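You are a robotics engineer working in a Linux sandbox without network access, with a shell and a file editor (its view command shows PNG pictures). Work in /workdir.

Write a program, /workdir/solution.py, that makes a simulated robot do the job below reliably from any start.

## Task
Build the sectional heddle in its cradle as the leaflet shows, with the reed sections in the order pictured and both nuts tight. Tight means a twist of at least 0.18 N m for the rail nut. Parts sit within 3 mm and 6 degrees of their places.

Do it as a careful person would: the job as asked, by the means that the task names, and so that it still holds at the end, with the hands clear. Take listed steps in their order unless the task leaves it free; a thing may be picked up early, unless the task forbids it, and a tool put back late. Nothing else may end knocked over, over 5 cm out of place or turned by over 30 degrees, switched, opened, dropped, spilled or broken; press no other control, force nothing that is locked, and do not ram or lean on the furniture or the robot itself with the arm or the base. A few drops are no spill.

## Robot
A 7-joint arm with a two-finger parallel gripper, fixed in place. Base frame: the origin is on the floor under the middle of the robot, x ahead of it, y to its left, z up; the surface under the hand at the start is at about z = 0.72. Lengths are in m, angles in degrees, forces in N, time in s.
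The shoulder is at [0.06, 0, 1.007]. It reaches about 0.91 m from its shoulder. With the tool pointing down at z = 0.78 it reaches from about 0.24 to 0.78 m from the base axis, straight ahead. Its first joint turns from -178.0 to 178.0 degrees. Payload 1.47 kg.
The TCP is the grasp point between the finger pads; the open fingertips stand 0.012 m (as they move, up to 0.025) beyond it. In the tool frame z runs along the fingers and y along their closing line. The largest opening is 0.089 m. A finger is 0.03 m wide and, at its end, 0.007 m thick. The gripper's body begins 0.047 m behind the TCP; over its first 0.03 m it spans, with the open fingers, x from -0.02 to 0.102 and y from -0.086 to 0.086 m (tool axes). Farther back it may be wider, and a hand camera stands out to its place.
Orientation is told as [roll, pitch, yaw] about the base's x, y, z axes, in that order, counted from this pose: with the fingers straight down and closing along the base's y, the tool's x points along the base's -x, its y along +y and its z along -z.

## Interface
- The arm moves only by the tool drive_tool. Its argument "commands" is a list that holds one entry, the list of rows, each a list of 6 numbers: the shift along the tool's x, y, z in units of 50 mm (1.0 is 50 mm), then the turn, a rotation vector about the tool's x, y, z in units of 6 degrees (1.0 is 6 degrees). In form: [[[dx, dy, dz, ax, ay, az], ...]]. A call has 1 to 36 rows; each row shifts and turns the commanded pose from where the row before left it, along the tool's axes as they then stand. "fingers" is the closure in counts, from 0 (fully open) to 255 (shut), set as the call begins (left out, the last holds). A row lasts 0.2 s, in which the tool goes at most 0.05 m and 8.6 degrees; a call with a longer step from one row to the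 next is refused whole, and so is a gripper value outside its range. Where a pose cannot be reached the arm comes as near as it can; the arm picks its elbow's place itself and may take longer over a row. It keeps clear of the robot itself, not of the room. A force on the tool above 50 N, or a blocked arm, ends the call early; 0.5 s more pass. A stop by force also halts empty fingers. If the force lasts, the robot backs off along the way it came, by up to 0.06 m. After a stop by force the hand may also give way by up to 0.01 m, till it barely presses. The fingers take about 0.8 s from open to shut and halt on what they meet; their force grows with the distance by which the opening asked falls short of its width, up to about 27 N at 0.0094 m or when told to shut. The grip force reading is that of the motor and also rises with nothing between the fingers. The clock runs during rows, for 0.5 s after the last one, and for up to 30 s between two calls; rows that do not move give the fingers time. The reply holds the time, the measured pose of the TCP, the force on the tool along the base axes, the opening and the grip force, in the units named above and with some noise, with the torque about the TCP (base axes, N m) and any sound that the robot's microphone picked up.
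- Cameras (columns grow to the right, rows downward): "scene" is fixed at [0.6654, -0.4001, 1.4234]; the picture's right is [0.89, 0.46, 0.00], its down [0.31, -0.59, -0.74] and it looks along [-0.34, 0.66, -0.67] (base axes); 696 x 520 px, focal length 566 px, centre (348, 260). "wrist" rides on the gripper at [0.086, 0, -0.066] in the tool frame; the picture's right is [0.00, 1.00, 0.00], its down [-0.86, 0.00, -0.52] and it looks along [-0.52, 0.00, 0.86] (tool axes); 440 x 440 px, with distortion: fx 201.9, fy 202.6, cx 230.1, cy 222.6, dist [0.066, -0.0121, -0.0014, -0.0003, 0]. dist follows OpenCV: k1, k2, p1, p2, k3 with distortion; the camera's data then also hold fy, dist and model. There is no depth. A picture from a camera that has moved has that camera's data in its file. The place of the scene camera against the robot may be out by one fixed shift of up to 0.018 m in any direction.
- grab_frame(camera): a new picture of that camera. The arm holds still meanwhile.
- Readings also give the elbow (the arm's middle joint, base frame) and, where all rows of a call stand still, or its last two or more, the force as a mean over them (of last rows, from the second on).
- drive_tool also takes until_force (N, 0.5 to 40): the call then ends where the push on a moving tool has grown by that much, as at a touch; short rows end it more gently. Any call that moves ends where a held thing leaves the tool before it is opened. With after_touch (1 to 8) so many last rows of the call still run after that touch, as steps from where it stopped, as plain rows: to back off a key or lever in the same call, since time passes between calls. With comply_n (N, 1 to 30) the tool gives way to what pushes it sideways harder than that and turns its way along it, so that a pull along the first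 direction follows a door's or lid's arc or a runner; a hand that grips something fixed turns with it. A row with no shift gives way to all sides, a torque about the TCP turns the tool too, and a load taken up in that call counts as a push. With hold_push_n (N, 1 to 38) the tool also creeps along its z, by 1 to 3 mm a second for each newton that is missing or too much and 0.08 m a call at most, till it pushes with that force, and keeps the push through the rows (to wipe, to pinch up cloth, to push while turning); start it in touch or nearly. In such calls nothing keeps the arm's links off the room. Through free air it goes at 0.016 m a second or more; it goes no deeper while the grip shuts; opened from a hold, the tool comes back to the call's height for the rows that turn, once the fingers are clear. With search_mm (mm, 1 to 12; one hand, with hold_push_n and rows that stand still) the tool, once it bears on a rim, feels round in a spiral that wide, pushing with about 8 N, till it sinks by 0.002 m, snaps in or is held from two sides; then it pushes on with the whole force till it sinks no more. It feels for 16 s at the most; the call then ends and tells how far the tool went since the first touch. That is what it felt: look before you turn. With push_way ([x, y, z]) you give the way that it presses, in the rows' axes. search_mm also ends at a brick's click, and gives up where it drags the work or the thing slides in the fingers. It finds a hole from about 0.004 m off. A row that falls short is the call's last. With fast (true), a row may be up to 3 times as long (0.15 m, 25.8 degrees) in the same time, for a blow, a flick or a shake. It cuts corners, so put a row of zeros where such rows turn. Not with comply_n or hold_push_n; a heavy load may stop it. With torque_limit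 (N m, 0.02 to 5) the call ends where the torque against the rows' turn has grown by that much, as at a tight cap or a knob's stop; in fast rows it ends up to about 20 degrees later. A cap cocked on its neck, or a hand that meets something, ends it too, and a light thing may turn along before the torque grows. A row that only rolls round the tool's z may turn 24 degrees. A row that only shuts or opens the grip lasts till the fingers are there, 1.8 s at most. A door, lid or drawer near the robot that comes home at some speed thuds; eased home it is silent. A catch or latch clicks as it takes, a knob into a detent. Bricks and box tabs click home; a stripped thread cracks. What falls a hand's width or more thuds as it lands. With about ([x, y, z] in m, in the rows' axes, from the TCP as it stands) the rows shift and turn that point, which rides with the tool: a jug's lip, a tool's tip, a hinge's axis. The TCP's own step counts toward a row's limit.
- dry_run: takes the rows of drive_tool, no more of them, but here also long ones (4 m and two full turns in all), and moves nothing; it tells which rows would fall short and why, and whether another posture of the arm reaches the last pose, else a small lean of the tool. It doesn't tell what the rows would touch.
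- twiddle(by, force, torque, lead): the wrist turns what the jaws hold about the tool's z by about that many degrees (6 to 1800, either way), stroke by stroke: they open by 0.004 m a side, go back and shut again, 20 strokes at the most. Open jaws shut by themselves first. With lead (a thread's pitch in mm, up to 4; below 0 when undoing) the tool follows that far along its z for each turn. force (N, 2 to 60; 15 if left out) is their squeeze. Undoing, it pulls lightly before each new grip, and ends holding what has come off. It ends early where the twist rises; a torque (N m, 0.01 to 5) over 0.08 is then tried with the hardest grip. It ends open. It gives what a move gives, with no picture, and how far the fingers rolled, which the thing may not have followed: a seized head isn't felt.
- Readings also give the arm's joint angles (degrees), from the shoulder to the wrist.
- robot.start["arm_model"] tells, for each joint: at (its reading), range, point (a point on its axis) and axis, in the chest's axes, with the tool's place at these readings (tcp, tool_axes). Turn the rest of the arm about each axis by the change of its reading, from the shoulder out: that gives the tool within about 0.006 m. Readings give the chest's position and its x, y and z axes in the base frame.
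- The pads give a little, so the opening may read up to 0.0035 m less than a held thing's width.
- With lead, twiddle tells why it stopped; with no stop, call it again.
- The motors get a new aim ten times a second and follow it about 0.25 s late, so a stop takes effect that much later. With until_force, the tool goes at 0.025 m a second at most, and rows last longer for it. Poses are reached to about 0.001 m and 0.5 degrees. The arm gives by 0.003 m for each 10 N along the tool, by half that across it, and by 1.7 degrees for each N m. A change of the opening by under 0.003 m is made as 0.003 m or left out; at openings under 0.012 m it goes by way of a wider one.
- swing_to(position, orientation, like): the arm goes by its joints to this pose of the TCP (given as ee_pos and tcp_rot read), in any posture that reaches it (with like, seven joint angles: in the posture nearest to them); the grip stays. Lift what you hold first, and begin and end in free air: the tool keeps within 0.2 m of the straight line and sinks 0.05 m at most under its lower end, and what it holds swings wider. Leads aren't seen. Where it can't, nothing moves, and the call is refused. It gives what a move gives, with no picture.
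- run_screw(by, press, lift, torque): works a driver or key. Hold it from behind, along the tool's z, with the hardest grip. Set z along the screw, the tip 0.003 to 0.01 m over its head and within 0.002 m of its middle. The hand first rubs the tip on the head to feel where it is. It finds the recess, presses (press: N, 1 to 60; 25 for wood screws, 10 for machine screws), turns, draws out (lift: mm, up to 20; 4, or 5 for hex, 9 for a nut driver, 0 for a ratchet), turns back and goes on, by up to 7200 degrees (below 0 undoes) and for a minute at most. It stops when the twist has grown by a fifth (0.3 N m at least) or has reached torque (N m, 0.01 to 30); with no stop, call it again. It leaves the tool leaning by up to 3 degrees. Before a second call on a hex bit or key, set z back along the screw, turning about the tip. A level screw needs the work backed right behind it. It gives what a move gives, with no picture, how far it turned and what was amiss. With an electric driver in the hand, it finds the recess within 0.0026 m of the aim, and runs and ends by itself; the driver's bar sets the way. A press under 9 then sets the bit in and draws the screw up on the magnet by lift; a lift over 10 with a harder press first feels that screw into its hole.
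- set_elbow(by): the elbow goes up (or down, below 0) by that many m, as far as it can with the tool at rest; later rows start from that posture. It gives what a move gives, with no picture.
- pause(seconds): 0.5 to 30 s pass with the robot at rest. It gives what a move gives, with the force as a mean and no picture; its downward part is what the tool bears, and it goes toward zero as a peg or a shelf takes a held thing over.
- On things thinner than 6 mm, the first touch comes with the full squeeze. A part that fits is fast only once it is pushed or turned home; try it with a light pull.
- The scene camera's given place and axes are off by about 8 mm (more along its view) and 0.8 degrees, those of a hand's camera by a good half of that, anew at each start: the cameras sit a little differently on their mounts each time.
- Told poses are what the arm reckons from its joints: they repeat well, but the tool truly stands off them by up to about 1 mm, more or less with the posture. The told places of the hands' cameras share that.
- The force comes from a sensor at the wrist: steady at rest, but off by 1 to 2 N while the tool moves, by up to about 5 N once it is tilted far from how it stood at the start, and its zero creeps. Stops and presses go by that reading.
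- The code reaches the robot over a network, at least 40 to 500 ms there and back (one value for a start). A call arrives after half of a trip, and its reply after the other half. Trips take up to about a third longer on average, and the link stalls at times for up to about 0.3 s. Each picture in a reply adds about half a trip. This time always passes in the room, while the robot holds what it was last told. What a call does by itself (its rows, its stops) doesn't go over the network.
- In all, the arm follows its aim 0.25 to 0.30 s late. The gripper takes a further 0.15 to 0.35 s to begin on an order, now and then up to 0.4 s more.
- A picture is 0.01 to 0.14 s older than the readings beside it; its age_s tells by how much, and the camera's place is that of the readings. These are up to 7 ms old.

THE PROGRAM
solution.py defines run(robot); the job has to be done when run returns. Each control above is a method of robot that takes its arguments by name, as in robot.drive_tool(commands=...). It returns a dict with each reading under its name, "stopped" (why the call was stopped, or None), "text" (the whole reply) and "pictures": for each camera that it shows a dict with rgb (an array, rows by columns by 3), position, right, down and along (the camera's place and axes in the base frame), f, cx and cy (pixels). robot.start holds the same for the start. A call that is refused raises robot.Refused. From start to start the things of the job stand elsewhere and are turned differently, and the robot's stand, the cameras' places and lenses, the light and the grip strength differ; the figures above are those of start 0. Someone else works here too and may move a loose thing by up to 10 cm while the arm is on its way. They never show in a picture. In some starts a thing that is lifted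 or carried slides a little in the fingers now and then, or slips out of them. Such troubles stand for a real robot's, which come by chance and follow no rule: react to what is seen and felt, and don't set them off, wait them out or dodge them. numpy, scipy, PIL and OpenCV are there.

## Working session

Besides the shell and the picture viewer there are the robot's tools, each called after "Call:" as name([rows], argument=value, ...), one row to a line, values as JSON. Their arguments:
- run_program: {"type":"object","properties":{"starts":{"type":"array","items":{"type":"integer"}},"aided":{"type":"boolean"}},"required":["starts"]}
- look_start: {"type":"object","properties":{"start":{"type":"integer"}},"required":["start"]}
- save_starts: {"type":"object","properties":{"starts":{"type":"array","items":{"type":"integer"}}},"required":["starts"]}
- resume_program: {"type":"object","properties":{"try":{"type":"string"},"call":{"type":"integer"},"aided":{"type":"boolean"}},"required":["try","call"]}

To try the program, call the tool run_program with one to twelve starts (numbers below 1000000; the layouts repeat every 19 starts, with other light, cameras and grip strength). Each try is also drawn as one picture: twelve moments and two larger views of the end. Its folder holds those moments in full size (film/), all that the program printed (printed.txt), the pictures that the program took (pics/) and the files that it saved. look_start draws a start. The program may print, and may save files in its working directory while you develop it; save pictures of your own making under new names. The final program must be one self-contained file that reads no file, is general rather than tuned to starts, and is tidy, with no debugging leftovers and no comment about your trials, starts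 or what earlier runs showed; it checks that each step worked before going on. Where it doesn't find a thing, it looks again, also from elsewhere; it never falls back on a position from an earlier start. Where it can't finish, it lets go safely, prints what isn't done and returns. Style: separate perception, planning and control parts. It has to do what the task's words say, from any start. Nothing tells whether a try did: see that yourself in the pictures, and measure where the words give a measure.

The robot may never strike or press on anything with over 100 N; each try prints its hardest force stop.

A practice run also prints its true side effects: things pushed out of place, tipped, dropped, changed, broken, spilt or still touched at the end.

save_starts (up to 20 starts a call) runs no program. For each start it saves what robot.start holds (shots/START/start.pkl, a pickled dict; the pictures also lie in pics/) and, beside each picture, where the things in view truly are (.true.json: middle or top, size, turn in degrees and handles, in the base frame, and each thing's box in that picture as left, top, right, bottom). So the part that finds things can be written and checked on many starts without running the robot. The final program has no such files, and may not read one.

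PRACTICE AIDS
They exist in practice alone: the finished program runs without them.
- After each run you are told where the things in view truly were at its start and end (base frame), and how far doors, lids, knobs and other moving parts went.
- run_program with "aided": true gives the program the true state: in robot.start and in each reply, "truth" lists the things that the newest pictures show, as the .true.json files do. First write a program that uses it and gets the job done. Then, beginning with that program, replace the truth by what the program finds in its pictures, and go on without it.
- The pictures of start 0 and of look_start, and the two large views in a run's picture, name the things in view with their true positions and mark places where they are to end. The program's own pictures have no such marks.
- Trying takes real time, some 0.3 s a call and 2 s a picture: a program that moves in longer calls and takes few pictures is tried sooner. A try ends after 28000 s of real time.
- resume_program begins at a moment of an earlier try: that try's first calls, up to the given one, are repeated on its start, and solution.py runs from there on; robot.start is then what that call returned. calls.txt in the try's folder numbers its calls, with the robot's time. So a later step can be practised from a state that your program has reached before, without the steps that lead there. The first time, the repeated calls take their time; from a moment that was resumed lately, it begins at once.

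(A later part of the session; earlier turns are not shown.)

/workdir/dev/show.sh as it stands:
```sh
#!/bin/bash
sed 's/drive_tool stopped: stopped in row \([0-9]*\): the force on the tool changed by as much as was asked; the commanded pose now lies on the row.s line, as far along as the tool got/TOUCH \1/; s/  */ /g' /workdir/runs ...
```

Call:
resume_program(try="013_start0", call=352, aided=true)

```text
start 0: the program ran to its end; ended at 1640 s after 513 calls; force stops 0; side effects: none; picture: runs/024_start0/film.png
truly, at the start (base frame, m): studded rail middle [0.453, 0.405, 0.789], turned -41.0 degrees; blue reed section middle [0.24, 0.502, 0.775], turned -45.0 degrees; white reed section middle [0.668, 0.181, 0.775], turned -45.0 degrees; yellow reed section middle [0.134, 0.396, 0.775], turned -45.0 degrees; yellow reed section middle [0.562, 0.074, 0.775], turned -45.0 degrees; white reed section middle [0.293, 0.555, 0.775], turned -45.0 degrees; blue reed section middle [0.509, 0.021, 0.775], turned -45.0 degrees; end post middle [0.177, 0.587, 0.759], turned -45.0 degrees; end post middle [0.7, 0.064, 0.759], turned -45.0 degrees; grooved rail middle [0.32, 0.211, 0.731], turned 146.0 degrees; rail nut middle [0.105, 0.529, 0.726], turned -154.0 degrees; rail nut middle [0.681, 0.023, 0.726], turned -113.0 degrees; red reed section middle [0.187, 0.449, 0.775], turned -45.0 degrees; heddle cradle middle [0.417, 0.304, 0.73], turned -45.0 degrees
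truly, at the end (base frame, m): studded rail middle [0.417, 0.304, 0.797], turned -45.0 degrees; blue reed section middle [0.336, 0.386, 0.791], turned -45.0 degrees; white reed section middle [0.484, 0.046, 0.739], turned -145.0 degrees; yellow reed section middle [0.401, 0.321, 0.791], turned -45.0 degrees; yellow reed section middle [0.433, 0.288, 0.791], turned -45.0 degrees; white reed section middle [0.293, 0.555, 0.775], turned -45.0 degrees; blue reed section middle [0.498, 0.223, 0.791], turned -45.0 degrees; end post middle [0.183, 0.487, 0.747], turned -148.0 degrees; end post middle [0.7, 0.064, 0.759], turned -45.0 degrees; grooved rail middle [0.27, 0.236, 0.731], turned 146.0 degrees; rail nut middle [0.132, 0.521, 0.726], turned -157.0 degrees; rail nut middle [0.681, 0.023, 0.726], turned -113.0 degrees; red reed section middle [0.187, 0.449, 0.775], turned -45.0 degrees; heddle cradle middle [0.417, 0.304, 0.73], turned -45.0 degrees; sectional heddle leaflet middle [0.577, 0.483, 0.853], turned -44.0 degrees
, b in zip([self.aim] + chunk, chunk)], **options)
  File "solution.py", line 1743, in drive
    self.reply = self.robot.drive_tool(commands=[np.round(rows, 6).tolist()], **options)
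                 ~~~~~~~~~~~~~~~~~~~~~^^^^^^^^^^^^^^^^^^^^^^^^^^^^^^^^^^^^^^^^^^^^^^^^^^
  File "solution.py", line 2220, in call
    try: r=f(**k)
           ~^^^^^
           ~~~~~~~~~~~~^^
Refused: row 1 steps farther than a row can; nothing moved

Setback: the blue reed had to be dragged clear. | Setback: the white reed is not where it was. | Setback: the white reed does not go in. | Setback: the white reed is not where it was. | Setback: the part is not in the fingers.
cpu 221.981536479 calls 512
```

```bash
cd /workdir && dev/show.sh 024_start0 | grep -v "elbow\| hold \|confirm cradle\|confirm rack\|confirm studded\|confirm red\| miss " | sed -E "s/\('(red reed|rack|cradle|leaflet|studded rail)'[^)]*\), //g" | cut -c1-330 | head -120
```

```text
seeded studded rail
seeded yellow reed
seeded yellow reed
seeded blue reed
leaflet 0.13874507029266503 88 101
survey 31 [ 2.4 -2. 11.37 -0.21 0.25 0.35]
[('yellow reed', 23, 0, 19, 0.0, 9, 70), ('yellow reed', -23, 0, 19, 0.0, 9, 70), ('blue reed', -115, 0, 19, 0.0, 6, -48), ('grooved rail', -2, -135, 0, 0.97), ('white reed', -265, 90, 3, 0.7, 6, 21), ('post', 370, 30, 0, 0.96), ('nut', 385, -12, 0, 0.97), ('nut', -355, -49, 0, 0.93), ('blue reed', 133, -53, 4, 0.8, 7, -54), ('w
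blue reed 746.3 31
fallen [133.36 -53.39 4.08 77.77 -53.77 -53.85]
drag [-110. 0. -0.]
 confirm blue reed 0.62 [-0.23 0.01 0.32 -0. 0.18 -0. ] 
 confirm blue reed 0.64 [-0.24 0.01 0.32 -0. 0.16 -0. ] wide
 [35] TOUCH 10 F=[-0.7, 0.3, 1.4]
Setback: the blue reed had to be dragged clear.
39
 confirm grooved rail 0.1 [-0.54 -0.86 -0.01 -0. 0. -0.01] 
 confirm grooved rail 0.55 [-3.15 -7.12 -0. -0.05 0.01 0.11] wide
 confirm white reed 0.77 [-0.16 0.09 0.02 -0.02 -0. -0.17] 
 confirm post 0.95 [ 0.13 -0.02 -0.01 -0.01 -0. -0.02] 
 confirm nut 0.95 [-0.09 -0.07 -0. -0. -0. -0. ] 
 confirm nut 0.91 [ 0.15 0.22 -0. 0. -0. 0. ] 
 confirm white reed 0.8 [ 0.2 -0.02 -0.03 -0.01 -0.09 0. ] 
 confirm post 0.89 [-0. 0.21 -0.02 0.31 -0. -0.02] 
survey 66 [ 2.4 -2. 11.37 -0.21 0.25 0.35]
[('yellow reed', 23, 0, 19, 0.0, 9, 70), ('yellow reed', -23, 0, 19, 0.0, 9, 70), ('blue reed', -115, 0, 19, 0.0, 6, -48), ('grooved rail', -4, -142, 0, 0.97), ('white reed', -265, 90, 3, 0.7, 6, 21), ('post', 370, 30, 0, 0.96), ('nut', 385, -12, 1, 0.97), ('nut', -355, -49, 0, 0.93), ('white reed', 73, 44, 12, 0.82, 4, 18), ('p
blue reed 861.0 66
fallen [ 21.86 -52.97 4.05 77.69 -54.03 -54.07]
 grip blue reed 20 90 45 [-0. 25.16 99.45] to [-265.1 -134.59 2.77 0.02 -0.06 -0.03]
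 confirm blue reed 0.69 [ 0.11 0.01 -0.01 -0.01 -0.07 0. ] 
 closed 0.0444 [-0.15 -0.15 -0.49 -0.11 0.37 -0.22]
 left [ 0.16 -0.09 7.41 0.24 0.23 0.16] [-1.4, 0.3, 0.7] [-0.02, -0.1, 0.11]
 [86] TOUCH 3 F=[-0.6, 0.6, 1.2]
 left [0.18 0.49 0.25 0.39 0.2 0.13] [-0.6, 0.6, 1.2] [-0.01, -0.13, 0.09]
 shows blue reed 0.5 [-0.05 -0.05 0.24 0.17 0.07 -0. ] 
 shows blue reed 0.5 [0. 0.01 0.25 0.12 0.08 0. ] wide
blue reed 932.9 91
 grip blue reed 180 180 0 [ 0. 0. 107.16] to [115. 0. 19. -0. 0. -0.]
 confirm blue reed 0.78 [0.63 0.19 0. 0.01 0. 0.22] 
 closed 0.008 [ 0.38 0. -0.47 -0.07 0.12 -0.12]
 left [ 0.04 -0.09 7.35 0.13 0.06 -0.28] [-0.6, 0.8, 0.4] [-0.09, -0.07, -0.02]
 [109] TOUCH 3 F=[-0.6, 0.5, 0.9]
 left [ 0.02 0.12 -0.33 -0.07 0.05 -0.27] [-0.6, 0.5, 0.9] [-0.06, -0.04, -0.02]
 shows blue reed 0.82 [-0.42 -0.33 -0.02 0.39 0. 0.17] 
white reed 977.1 114
fallen [ 73.18 44.35 11.68 56.23 -86.39 -77.05]
 grip white reed 165 90 -32 [-0. 26.1 55.7] to [264.82 -60.03 3.37 0. -0.06 -0.01]
 confirm white reed 0.48 [ 0.06 0.01 0.14 -0.02 -0.12 0. ] 
 confirm white reed 0.71 [-0.13 0.05 0.78 -0. 0.14 -0. ] wide
 closed 0.0444 [ 0.44 -0.96 -0.84 -0.04 -0.13 -0.04]
 left [-0.44 0.23 6.99 0.04 -0.18 0.03] [-0.8, 0.8, 0.1] [-0.07, 0.0, -0.17]
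 [130] TOUCH 3 F=[-0.7, 1.0, 0.8]
 left [ 0.4 0.41 0.57 0.01 -0.69 -1.25] [-0.7, 1.0, 0.8] [-0.01, -0.01, -0.14]
 shows white reed 0.56 [-0.12 0.37 -0.04 0.07 0.22 0.28] 
 shows white reed 0.47 [-0.37 -1.83 -0.02 -1.23 -0.06 0.23] wide
white reed 1016.8 135
 grip white reed -180 180 0 [ 0. 0. 107.16] to [68.45 0.44 19.01 -0. -0.01 0.07]
 confirm white reed 0.13 [-0.94 -0.77 -0. -0. -0. 1.19] 
 confirm white reed 0.2 [ 3.45 -0.69 0. -0. 0. 1.15] wide
Setback: the white reed is not where it was.
138
 confirm grooved rail 0.55 [-2.36 -0.01 0.02 -0.04 0.04 -0.08] 
 confirm grooved rail 0.55 [-2.35 -0.01 0.02 -0.04 0.04 -0.08] wide
 confirm white reed 0.72 [ 0.17 -0.13 0. -0.01 -0.01 -0.47] 
 confirm post 0.95 [-0.15 -0.22 0.01 -0.01 0. -0.02] 
 confirm nut 0.96 [-0.04 -0.23 0. 0. -0. 0. ] 
 confirm nut 0.93 [-0.18 0.06 0. 0. 0. 0. ] 
 confirm post 0.85 [ 0.01 -0.04 0.09 -0.07 -0. 0. ] 
survey 164 [ 2.4 -2. 11.37 -0.21 0.25 0.35]
[('yellow reed', 22, 0, 19, 0.0, 9, 70), ('yellow reed', -24, 0, 19, 0.0, 9, 70), ('blue reed', -116, 0, 19, 0.0, 6, -48), ('grooved rail', -6, -143, 0, 0.97), ('white reed', -265, 89, 3, 0.7, 6, 21), ('post', 370, 30, 0, 0.96), ('nut', 385, -12, 1, 0.97), ('nut', -355, -49, 0, 0.93), ('post', -332, -24, 25, 0.87), ('blue reed',
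white reed 1086.7 164
fallen [ 359.47 -87.96 4.02 24.38 -113.94 -113.97]
 grip white reed 114 90 12 [-0. 24.22 18.58] to [360. -48. 4. 90. -0. -0.]
 confirm white reed 0.69 [ 0.15 0.01 0.14 -0.01 -0.09 0. ] 
 closed 0.0444 [ 0.3 0.36 -0.52 0.16 0.18 -0.13]
 [177] TOUCH 6 F=[-0.9, 0.4, 1.6]
 shows white reed 0.69 [ 0.55 0.13 -0.35 -0.4 -0.09 -0.01] 
white reed 1155.0 182
fallen [360. -48. 4. 90. -0. -0.]
 grip white reed 90 90 52 [ -0. 24.17 102.77] to [264.78 -59.6 3.31 0.03 -0.02 -0. ]
 confirm white reed 0.66 [ 0.12 0.01 -0.68 -0.01 0.02 -0. ] 
 closed 0.0444 [ 0.53 0.52 0.53 0.31 -0.17 -0.2 ]
 left [13.14 1. 17.98 18.73 -1.6 0.14] [-1.0, 0.5, 1.2] [0.0, -0.15, 0.02]
 [220] TOUCH 3 F=[-0.5, 0.2, 0.6]
 left [ 5.94 -4.81 15. 16.18 -1.5 0.8 ] [-0.5, 0.2, 0.6] [0.02, -0.06, 0.01]
 [234] TOUCH 4 F=[-0.6, 0.0, 0.8]
 left [ 3.83 -5.14 14.98 15.86 -2.11 0.47] [-0.6, 0.0, 0.8] [0.07, -0.1, 0.0]
 [248] TOUCH 4 F=[-0.6, 0.4, 0.7]
 left [ 2.22 -7.34 15.16 15.24 -2.6 0.59] [-0.6, 0.4, 0.7] [0.01, -0.1, 0.02]
 [262] TOUCH 4 F=[-0.5, 0.4, 1.1]
 left [ -1.4 -11.17 14.96 14. -2.91 1. ] [-0.5, 0.4, 1.1] [0.03, -0.05, 0.01]
 [276] TOUCH 4 F=[-1.0, 0.5, 1.2]
 left [ -4.75 -15.21 14.92 12.92 -3. 1.74] [-1.0, 0.5, 1.2] [-0.01, -0.1, 0.05]
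 [290] TOUCH 4 F=[-0.7, 0.4, 1.6]
 left [ -8.22 -17.34 14.75 12.3 -3.21 1.8 ] [-0.7, 0.4, 1.6] [-0.02, -0.08, 0.04]
 [304] TOUCH 4 F=[-0.4, 0.2, 1.5]
 left [ -9.7 -19.26 14.7 11.67 -3.45 1.68] [-0.4, 0.2, 1.5] [0.0, -0.03, 0.01]
 left [-10.8 -20.45 15.01 10.96 -3.95 1.79] [-0.1, -0.5, 4.7] [-0.07, -0.05, 0.01]
 left [-14.61 -18.44 15.86 11.42 -3.57 1.77] [-0.7, 0.3, 4.9] [-0.02, -0.03, 0.02]
 [346] TOUCH 4 F=[-0.7, 0.7, 1.3]
 left [-15.58 -19.81 15.7 10.8 -3.76 1.73] [-0.7, 0.7, 1.3] [-0.01, -0.06, 0.03]
 left [-17.43 -20.88 15.43 10.71 -3.88 1.82] [-1.1, 0.9, 5.0] [-0.06, -0.02, 0.06]
 [374] TOUCH 4 F=[-0.6, 0.9, 1.3]
 left [-17.71 -21.8 15.22 10.2 -4.23 1.85] [-0.6, 0.9, 1.3] [-0.01, -0.07, 0.04]
 left [-18.91 -22.83 15.32 10.03 -4.4 1.9 ] [-0.3, 0.9, 3.5] [-0.04, -0.05, 0.03]
Setback: the white reed does not go in.
391
 confirm grooved rail 0.48 [ 0.36 -0.17 0.06 -0.02 0.02 0.09] 
 confirm grooved rail 0.49 [-6.46 -0.18 0.07 -0.02 -0. 0.1 ] wide
 confirm white reed 0.73 [-0.16 0.05 0. 0. -0. -0.11] 
 confirm post 0.97 [ 0.12 0.06 0. -0.01 0. -0.02] 
 confirm nut 0.96 [ 0.07 -0.02 -0.01 -0. -0. -0. ] 
 confirm nut 0.97 [ 0.14 -0.26 -0. 0. -0. -0. ] 
 confirm post 0.87 [ 0. -0.32 0.04 -0.26 -0. 0.02] 
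 confirm white reed 0.15 [ 0.12 -0. -0.11 -0. 0.15 0. ] 
 confirm white reed 0.14 [ 2.96 -0. 0.04 0. -0.75 -0. ] wide
survey 436 [ 2.4 -2. 11.37 -0.21 0.25 0.35]
[('yellow reed', 22, 0, 19, 0.0, 9, 70), ('yellow reed', -24, 0, 19, 0.0, 9, 70), ('blue reed', -116, 0, 19, 0.0, 6, -48), ('grooved rail', -6, -143, 0, 0.97), ('white reed', -265, 89, 3, 0.7, 6, 21), ('post', 370, 30, 0, 0.96), ('nut', 385, -12, 1, 0.97), ('nut', -355, -49, 0, 0.93), ('post', -332, -25, 25, 0.87), ('blue reed',
white reed 1452.1 436
fallen [412.39 -97.81 4.02 79.35 -50.45 -50.45]
 grip white reed 25 -90 45 [-0. 25.32 60.61] to [ 264.84 -134.77 3.27 0.01 -0.02 0.01]
```

View /workdir/runs/024_start0/film.png

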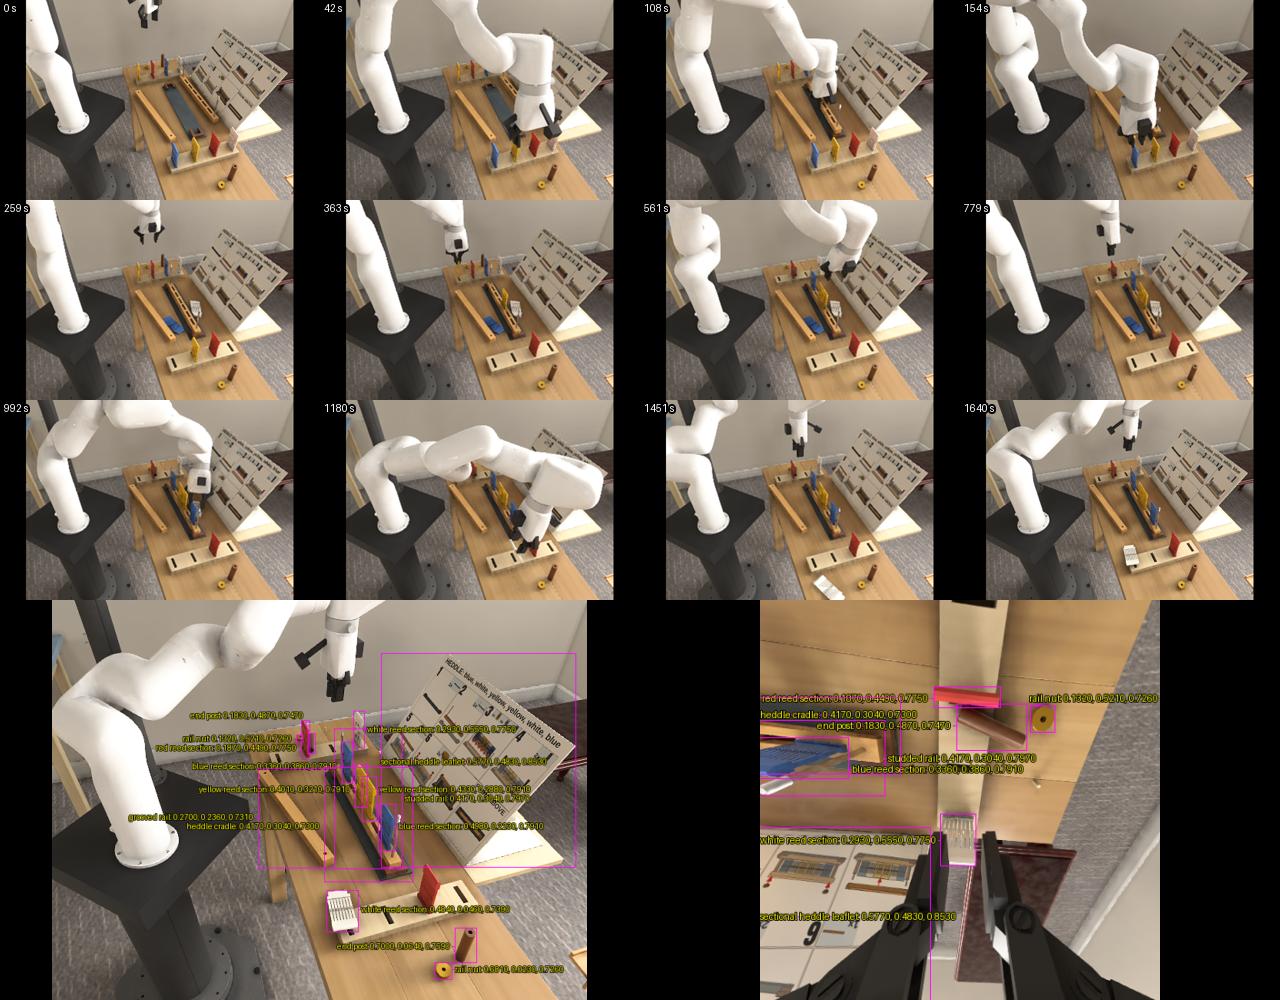

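```bash
cd /workdir && wc -l src/*.py && cat src/a_head.py src/b_models.py
```

```text
   132 src/a_head.py
   279 src/b_models.py
   430 src/c_vision.py
   379 src/d_scene.py
   485 src/e_plan.py
   368 src/f_control.py
   121 src/g_job.py
  2194 total
"""Builds the sectional heddle in its cradle, following the leaflet.

The file has five parts: geometry, part models, perception, planning and control; the job itself
comes last. Lengths are in metres and poses are 4 x 4 matrices in the robot's base frame.
"""
import collections
import functools
import itertools

import cv2
import numpy as np
from scipy import fft, ndimage
from scipy.optimize import least_squares, linear_sum_assignment
from scipy.spatial import ConvexHull, cKDTree
from scipy.spatial.transform import Rotation

MM = 0.001
DEG = np.pi / 180
inv = np.linalg.inv
norm = np.linalg.norm


# ======================================================================================
# Geometry
# ======================================================================================

def frame(axes=None, origin=(0, 0, 0)):
    pose = np.eye(4)
    if axes is not None:
        pose[:3, :3] = axes
    pose[:3, 3] = origin
    return pose


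def shift(x=0.0, y=0.0, z=0.0):
    return frame(origin=(x, y, z))


def turn(axis, angle):
    return frame(Rotation.from_euler(axis, angle).as_matrix())


def twist(vector):
    """The pose for a shift and a rotation vector."""
    return frame(Rotation.from_rotvec(vector[3:]).as_matrix(), vector[:3])


def untwist(pose):
    return np.r_[pose[:3, 3], Rotation.from_matrix(pose[:3, :3]).as_rotvec()]


def moved(pose, points):
    return np.asarray(points) @ pose[:3, :3].T + pose[:3, 3]


def unit(vectors):
    return vectors / np.maximum(norm(vectors, axis=-1, keepdims=True), 1e-12)


def wrap(angle):
    return (angle + np.pi) % (2 * np.pi) - np.pi


def heading(pose):
    return np.arctan2(pose[1, 0], pose[0, 0])


def lean(pose):
    return np.arccos(np.clip(pose[2, 2], -1, 1))


def upright(x, y, z, yaw=0.0):
    return shift(x, y, z) @ turn("z", yaw)


def levelled(pose):
    return upright(*pose[:3, 3], heading(pose))


def distance(a, b):
    return norm(a[:3, 3] - b[:3, 3])


def dome(step):
    """Turns that point the x axis level or upward, spread evenly."""
    return [turn("z", yaw) @ turn("y", -rise) for rise in np.arange(0, np.pi / 2 + 1e-6, step)
            for yaw in np.linspace(0, 2 * np.pi, int(2 * np.pi * np.cos(rise) / step) + 1, False)]


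class Solid:
    """A convex body, given by its corners."""

    def __init__(self, corners):
        self.corners = np.array(corners, float)
        self.planes = np.unique(ConvexHull(self.corners).equations.round(7), axis=0)
        self.middle = self.corners.mean(0)
        self.radius = norm(self.corners - self.middle, axis=1).max()

    def clearance(self, points):
        return (points @ self.planes[:, :3].T + self.planes[:, 3]).max(1)

    def hides(self, points, eye, margin):
        """Which of the points the body, grown by the margin, hides from the eye."""
        start = points @ self.planes[:, :3].T + self.planes[:, 3] - margin
        slope = (eye - points) @ self.planes[:, :3].T
        crossing = -start / np.where(np.abs(slope) < 1e-12, 1e-12, slope)
        enter = np.where(slope < 0, crossing, 0).max(1)
        leave = np.where(slope >= 0, crossing, 1).min(1)
        return np.maximum(enter, 0) < np.minimum(leave, 1)

    def skin(self, spacing=5 * MM):
        """Points along all lines between the corners."""
        lines = [np.linspace(a, b, int(norm(b - a) / spacing) + 2)
                 for a, b in itertools.combinations(self.corners, 2)]
        return np.vstack(lines)

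    def cloud(self, spacing=5 * MM):
        """Points all over the body's surface."""
        ranges = [np.linspace(a, b, int((b - a) / spacing) + 2) for a, b in zip(self.corners.min(0), self.corners.max(0))]
        grid = np.stack(np.meshgrid(*ranges), -1).reshape(-1, 3)
        depth = self.clearance(grid)
        return np.vstack([grid[(depth < 1e-6) & (depth > -spacing)], self.skin(spacing)])


def block(xs, ys, zs):
    return list(itertools.product(xs, ys, zs))


def span(half, middle=0.0):
    return middle - half, middle + half


# ======================================================================================
# Part models (origin under the middle of the part, x along it, z up)
# ======================================================================================

class Shape:
    """The edges that a camera sees of a part, and the solids that it consists of."""

    def __init__(self, spacing, is_round=False):
        self.spacing, self.is_round = spacing, is_round
        self.points, self.tangents = np.zeros((0, 3)), np.zeros((0, 3))
        self.edge_ids, self.telling, self.faint = np.zeros(0, int), np.zeros(0, bool), np.zeros(0, bool)
        self.rods, self.solids = [], []

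    def _add(self, points, tangents, telling, faint=False):
        self.faint = np.r_[self.faint, np.full(len(points), faint)]
        self.edge_ids = np.r_[self.edge_ids, np.full(len(points), len(self.points))]
        self.points = np.vstack([self.points, points])
        self.tangents = np.vstack([self.tangents, np.broadcast_to(tangents, points.shape)])
        self.telling = np.r_[self.telling, np.full(len(points), telling)]

    def line(self, a, b, telling=False, faint=False):
        """A search goes by the telling edges, which are level. Faint ones only show against other things."""
        a, b = np.array(a, float), np.array(b, float)
        count = max(4, int(norm(b - a) / self.spacing))
        inset = min(0.25, 1.5 * MM / norm(b - a))
        self._add(a + np.linspace(inset, 1 - inset, count)[:, None] * (b - a), unit(b - a), telling, faint)

    def outline(self, corners, z, telling=False):
        for a, b in zip(corners, corners[1:] + corners[:1]):
            self.line((*a, z), (*b, z), telling)

    def rectangle(self, xs, ys, z, telling=False):
        self.outline([(xs[0], ys[0]), (xs[1], ys[0]), (xs[1], ys[1]), (xs[0], ys[1])], z, telling)

    def ring(self, x, radius, z, telling=False):
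        angles = np.linspace(0, 2 * np.pi, max(16, int(2 * np.pi * radius / self.spacing)), False)
        cos, sin = np.cos(angles), np.sin(angles)
        self._add(np.c_[x + radius * cos, radius * sin, z + 0 * cos], np.c_[-sin, cos, 0 * cos], telling)

    def box(self, xs, ys, zs, telling=False):
        self.rectangle(xs, ys, zs[0])
        self.rectangle(xs, ys, zs[1], telling)
        for x, y in itertools.product(xs, ys):
            self.line((x, y, zs[0]), (x, y, zs[1]))
        self.solids.append(Solid(block(xs, ys, zs)))

    def rod(self, x, radius, zs):
        self.rods.append((np.array([x, 0, zs[0]]), np.array([x, 0, zs[1]]), radius))
        angles = np.arange(12) * np.pi / 6
        self.solids.append(Solid([(x + radius * np.cos(a), radius * np.sin(a), z) for a in angles for z in zs]))

    def edges_from(self, eye):
        """Points, tangents and edge numbers, with the outlines that the rods have from the eye."""
        shown = ~self.faint
        for point, index in zip(self.points[self.faint], np.flatnonzero(self.faint)):
            behind = point + np.outer([0.3 * MM, 0.1], unit(point - eye))
            shown[index] = not any(solid.hides(behind[:1], behind[1], 0)[0] for solid in self.solids)
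        points, tangents, ids = [self.points[shown]], [self.tangents[shown]], [self.edge_ids[shown]]
        for a, b, radius in self.rods:
            axis = unit(b - a)
            out = eye - a - (eye - a) @ axis * axis
            if norm(out) < 2 * radius:
                continue
            cos = radius / norm(out)
            spine = a + np.linspace(0.08, 0.92, max(3, int(norm(b - a) / self.spacing)))[:, None] * (b - a)
            for side in (-1, 1):
                points.append(spine + radius * (cos * unit(out) + side * np.sqrt(1 - cos ** 2) * np.cross(axis, unit(out))))
                tangents.append(np.broadcast_to(axis, spine.shape))
                ids.append(np.full(len(spine), -len(ids)))
        return np.vstack(points), np.vstack(tangents), np.concatenate(ids)

    def cloud(self):
        return np.vstack([solid.cloud() for solid in self.solids])

    def middle(self):
        return (self.cloud.min(0) + self.cloud.max(0)) / 2

    @property
    def ends(self):
        return np.outer(span(self.points[:, 0].max()), (1, 0, 0))

    def core(self, count):
        """Points a little under the surface, spread over the whole part."""
        points = np.vstack([solid.middle + 0.7 * (solid.cloud() - solid.middle) for solid in self.solids])
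        return points[np.random.default_rng(0).choice(len(points), count)]

    @property
    def flip(self):
        """The turn that swaps the part's top and bottom."""
        return shift(*self.middle) @ turn("x", np.pi) @ shift(*-self.middle)


CRADLE_FLOOR, CRADLE_WALL = 8 * MM, 13 * MM
RAIL_LENGTH, RAIL_WIDTH, STUDDED_HEIGHT, GROOVED_HEIGHT = 340 * MM, 26 * MM, 26 * MM, 22 * MM
STUD_X, STUD_TOP = 154 * MM, 139 * MM
POCKET_XS = (np.arange(6) - 2.5) * 46 * MM
REED_WIDTH, REED_THICKNESS, REED_HEIGHT, TENON = 44 * MM, 8 * MM, 104 * MM, 15 * MM
POST_RADIUS, POST_HEIGHT, PEG_HEIGHT = 9 * MM, 78 * MM, 24 * MM
NUT_RADIUS, NUT_HEIGHT, NUT_BOSS = 13 * MM, 12 * MM, 3.5 * MM
RACK_HEIGHT, SLOT_FLOOR = 18 * MM, 3 * MM
SLOT_YS = (np.arange(4) - 1.5) * 75 * MM
LEAFLET_LEAN = 30 * DEG


def cradle_shape():
    shape = Shape(4 * MM)
    shape.box(span(182 * MM), span(35 * MM), (0, CRADLE_FLOOR), telling=True)
    zs = CRADLE_FLOOR, CRADLE_FLOOR + CRADLE_WALL
    tip, inner, outer, gap, side = np.array([141, 170.5, 180.6, 13.5, 23.7]) * MM
    for s in (-1, 1):
        corners = [(s * tip, gap), (s * inner, gap), (s * inner, -gap), (s * tip, -gap),
                   (s * tip, -side), (s * outer, -side), (s * outer, side), (s * tip, side)]
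        shape.outline(corners, zs[0])
        shape.outline(corners, zs[1], telling=True)
        shape.solids += [Solid(block((s * inner, s * outer), span(side), zs)),
                         Solid(block((s * tip, s * outer), (gap, side), zs)),
                         Solid(block((s * tip, s * outer), (-gap, -side), zs))]
    return shape


def studded_rail_shape():
    shape, chamfer = Shape(4 * MM), 4 * MM
    shape.box(span(RAIL_LENGTH / 2), span(RAIL_WIDTH / 2), (chamfer, STUDDED_HEIGHT), telling=True)
    shape.solids.append(Solid(block(span(RAIL_LENGTH / 2 - chamfer), span(RAIL_WIDTH / 2 - chamfer), (0, chamfer))))
    for x in span(STUD_X):
        shape.rod(x, 2.9 * MM, (STUDDED_HEIGHT, STUD_TOP))
    for x in POCKET_XS:
        shape.rectangle(span(18.35 * MM, x), span(4.3 * MM), STUDDED_HEIGHT, telling=True)
    return shape


def grooved_rail_shape():
    shape = Shape(4 * MM)
    shape.box(span(RAIL_LENGTH / 2), span(RAIL_WIDTH / 2), (0, GROOVED_HEIGHT), telling=True)
    for x in span(STUD_X):
        shape.ring(x, 3.4 * MM, GROOVED_HEIGHT, telling=True)
    return shape


def reed_shape():
    shape = Shape(2.5 * MM)
    xs, ys, ridge, tenon = span(REED_WIDTH / 2), span(REED_THICKNESS / 2), span(1.5 * MM), span(18 * MM)
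    bar_top, head, bevel, chamfer = np.array([23, 85, 100, 2]) * MM
    for side, end in itertools.product((0, 1), (-1, 1)):
        shape.line((tenon[side], 4 * MM * end, chamfer), (tenon[side], 4 * MM * end, TENON))
        shape.line((xs[side], 4 * MM * end, TENON), (xs[side], 4 * MM * end, bar_top))
        shape.line((21 * MM * end, ys[side] / 2, bar_top), (21 * MM * end, ys[side] / 2, head))
        shape.line((xs[side], 4 * MM * end, head), (xs[side], 4 * MM * end, bevel))
        shape.line((xs[side], 2.2 * MM * end, head), (xs[side], 4 * MM * end, head))
        shape.line((xs[side], 4 * MM * end, bevel), (xs[side], ridge[1] * end, REED_HEIGHT))
    for side in (0, 1):
        for x, y, z in (tenon, ys, chamfer), (xs, ys, TENON), (xs, ys, bar_top), (xs, ys, bevel), (xs, ridge, REED_HEIGHT):
            shape.line((x[side], y[0], z), (x[side], y[1], z), telling=z >= bevel, faint=True)
        for y, z in (ys, bar_top), (ys, head), (ys, bevel), (ridge, REED_HEIGHT):
            shape.line((xs[0], y[side], z), (xs[1], y[side], z), telling=z >= bevel)
    shape.solids = [Solid(block(tenon, ys, (chamfer, TENON)) + block(span(16.5 * MM), span(2.5 * MM), [0])),
                    Solid(block(xs, ys, (TENON, bar_top))),
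                    Solid(block(span(21 * MM), span(2 * MM), (bar_top, head))),
                    Solid(block(xs, ys, (head, bevel)) + block(xs, ridge, [REED_HEIGHT]))]
    return shape


def round_shape(radius, bottom, top, face, bore):
    shape = Shape(2 * MM, is_round=True)
    shape.rod(0, radius, (bottom, top))
    shape.ring(0, radius, bottom)
    shape.ring(0, face, top, telling=True)
    shape.ring(0, bore, top, telling=True)
    return shape


def nut_shape():
    """The boss underneath is a thin-lipped funnel that leads to the bore."""
    shape, lip = round_shape(12.7 * MM, NUT_BOSS, NUT_HEIGHT, 12.5 * MM, 2.8 * MM), 7.4 * MM
    shape.rods.append((np.zeros(3), np.array([0, 0, NUT_BOSS]), lip))
    shape.solids += [Solid(block(span(0.3 * MM, x), span(0.3 * MM), (0, NUT_BOSS))) for x in span(lip - 1 * MM)]
    shape.ring(0, lip, 0)
    shape.ring(0, 2.8 * MM, NUT_BOSS)
    return shape


def rack_shape():
    shape = Shape(5 * MM)
    shape.box(span(30 * MM), span(132.5 * MM), (0, RACK_HEIGHT), telling=True)
    return shape


def leaflet_shape():
    """The sheet, leaning back toward +y, and the space behind it."""
    shape, xs, top = Shape(5 * MM), span(0.225), 0.28
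    shape.solids.append(Solid(block(xs, [-3 * MM], [0]) + block(xs, [top * np.tan(LEAFLET_LEAN) - 3 * MM], (0, top))))
    return shape


CRADLE, STUDDED_RAIL, GROOVED_RAIL = cradle_shape(), studded_rail_shape(), grooved_rail_shape()
REED, RACK, LEAFLET = reed_shape(), rack_shape(), leaflet_shape()
POST = round_shape(8.6 * MM, 0, POST_HEIGHT, 8.2 * MM, 3.2 * MM)
NUT = nut_shape()
PEG = round_shape(3 * MM, 0, PEG_HEIGHT, 3 * MM, 1 * MM)

FINGER_WIDTH, FULL_OPENING = 30 * MM, 89 * MM
TOOL_DOWN = frame(np.diag([-1.0, 1.0, -1.0]))
CAMERA_ON_TOOL = shift(0.0865, 0, -0.066) @ turn("y", -31.17 * DEG) @ turn("z", 90 * DEG)
HAND_BODY = [
    Solid(block(span(20 * MM), span(50 * MM), [-47 * MM]) + block(span(38 * MM), span(52 * MM), [-150 * MM])),
    Solid(block((-60 * MM, -30 * MM), span(18 * MM), (-122 * MM, -80 * MM))),
    Solid(block((-115 * MM, 115 * MM), span(60 * MM), (-290 * MM, -190 * MM))),
]
HAND_CAMERA = Solid(block((70 * MM, 112 * MM), span(15 * MM), (-100 * MM, -55 * MM)))


def fingertip(gap):
    """How far the fingertips stand beyond the TCP at this opening."""
    return np.sqrt((53 * MM) ** 2 - (gap / 2 - 10 * MM) ** 2) - 27.5 * MM


def finger_solids(gap):
    tip, half, solids = fingertip(gap), gap / 2, []
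    knuckle = 53 * MM + 0.39 * gap
    for s in (-1, 1):
        solids.append(Solid(block(span(FINGER_WIDTH / 2), (s * half, s * (half + 7 * MM)), (tip - 42 * MM, tip))))
        solids.append(Solid(block(span(10 * MM), (s * half, s * (half + 14 * MM)), (tip - 50 * MM, tip - 8 * MM))))
        solids.append(Solid(block(span(15 * MM), (s * half, s * (half + 16 * MM)), [tip - 36 * MM])
                            + block(span(15 * MM), [s * half / 2], [-50 * MM])
                            + block(span(8 * MM), [s * knuckle], (-36 * MM - 0.25 * gap, -75 * MM))))
    return solids


@functools.lru_cache(maxsize=None)
def hand_cloud(gap):
    return np.vstack([solid.cloud() for solid in finger_solids(gap) + [HAND_CAMERA]]
                     + [solid.cloud(8 * MM) for solid in HAND_BODY])


class Part:
    """A thing and its pose: in the base frame, or in the tool frame while it is held."""

    def __init__(self, name, shape, pose):
        self.name, self.shape, self.pose = name, shape, pose
        self.held = self.tight = False
        self.tint = None

    @property
    def standing(self):
        return lean(self.pose) < 4 * DEG

    @property
    def centre(self):
        return moved(self.pose, self.shape.middle)

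    def pose_in(self, view):
        return view.tool @ self.pose if self.held else self.pose


class Seat:
    """Where a part belongs: its pose on a base, and over what height the base guides it there."""

    def __init__(self, name, shape, base, on_base, guided=0.0):
        self.name, self.shape, self.base, self.on_base, self.guided = name, shape, base, on_base, guided

    @property
    def pose(self):
        return self.base.pose @ self.on_base

    @property
    def reached(self):
        """How far the hand brings the part: a nut only as far as its thread."""
        return self.pose @ shift(z=self.guided / 2 * (self.shape is NUT))

    def takes(self, part):
        """Whether the part sits here; a nut may still be on its way down the thread."""
        offset = inv(self.pose) @ part.pose
        height = self.guided - 3 * MM if part.shape is NUT else 3 * MM
        return (part.name == self.name and not part.held and norm(offset[:2, 3]) < 3 * MM
                and -3 * MM < offset[2, 3] < height and lean(offset) < 2.5 * DEG)
```

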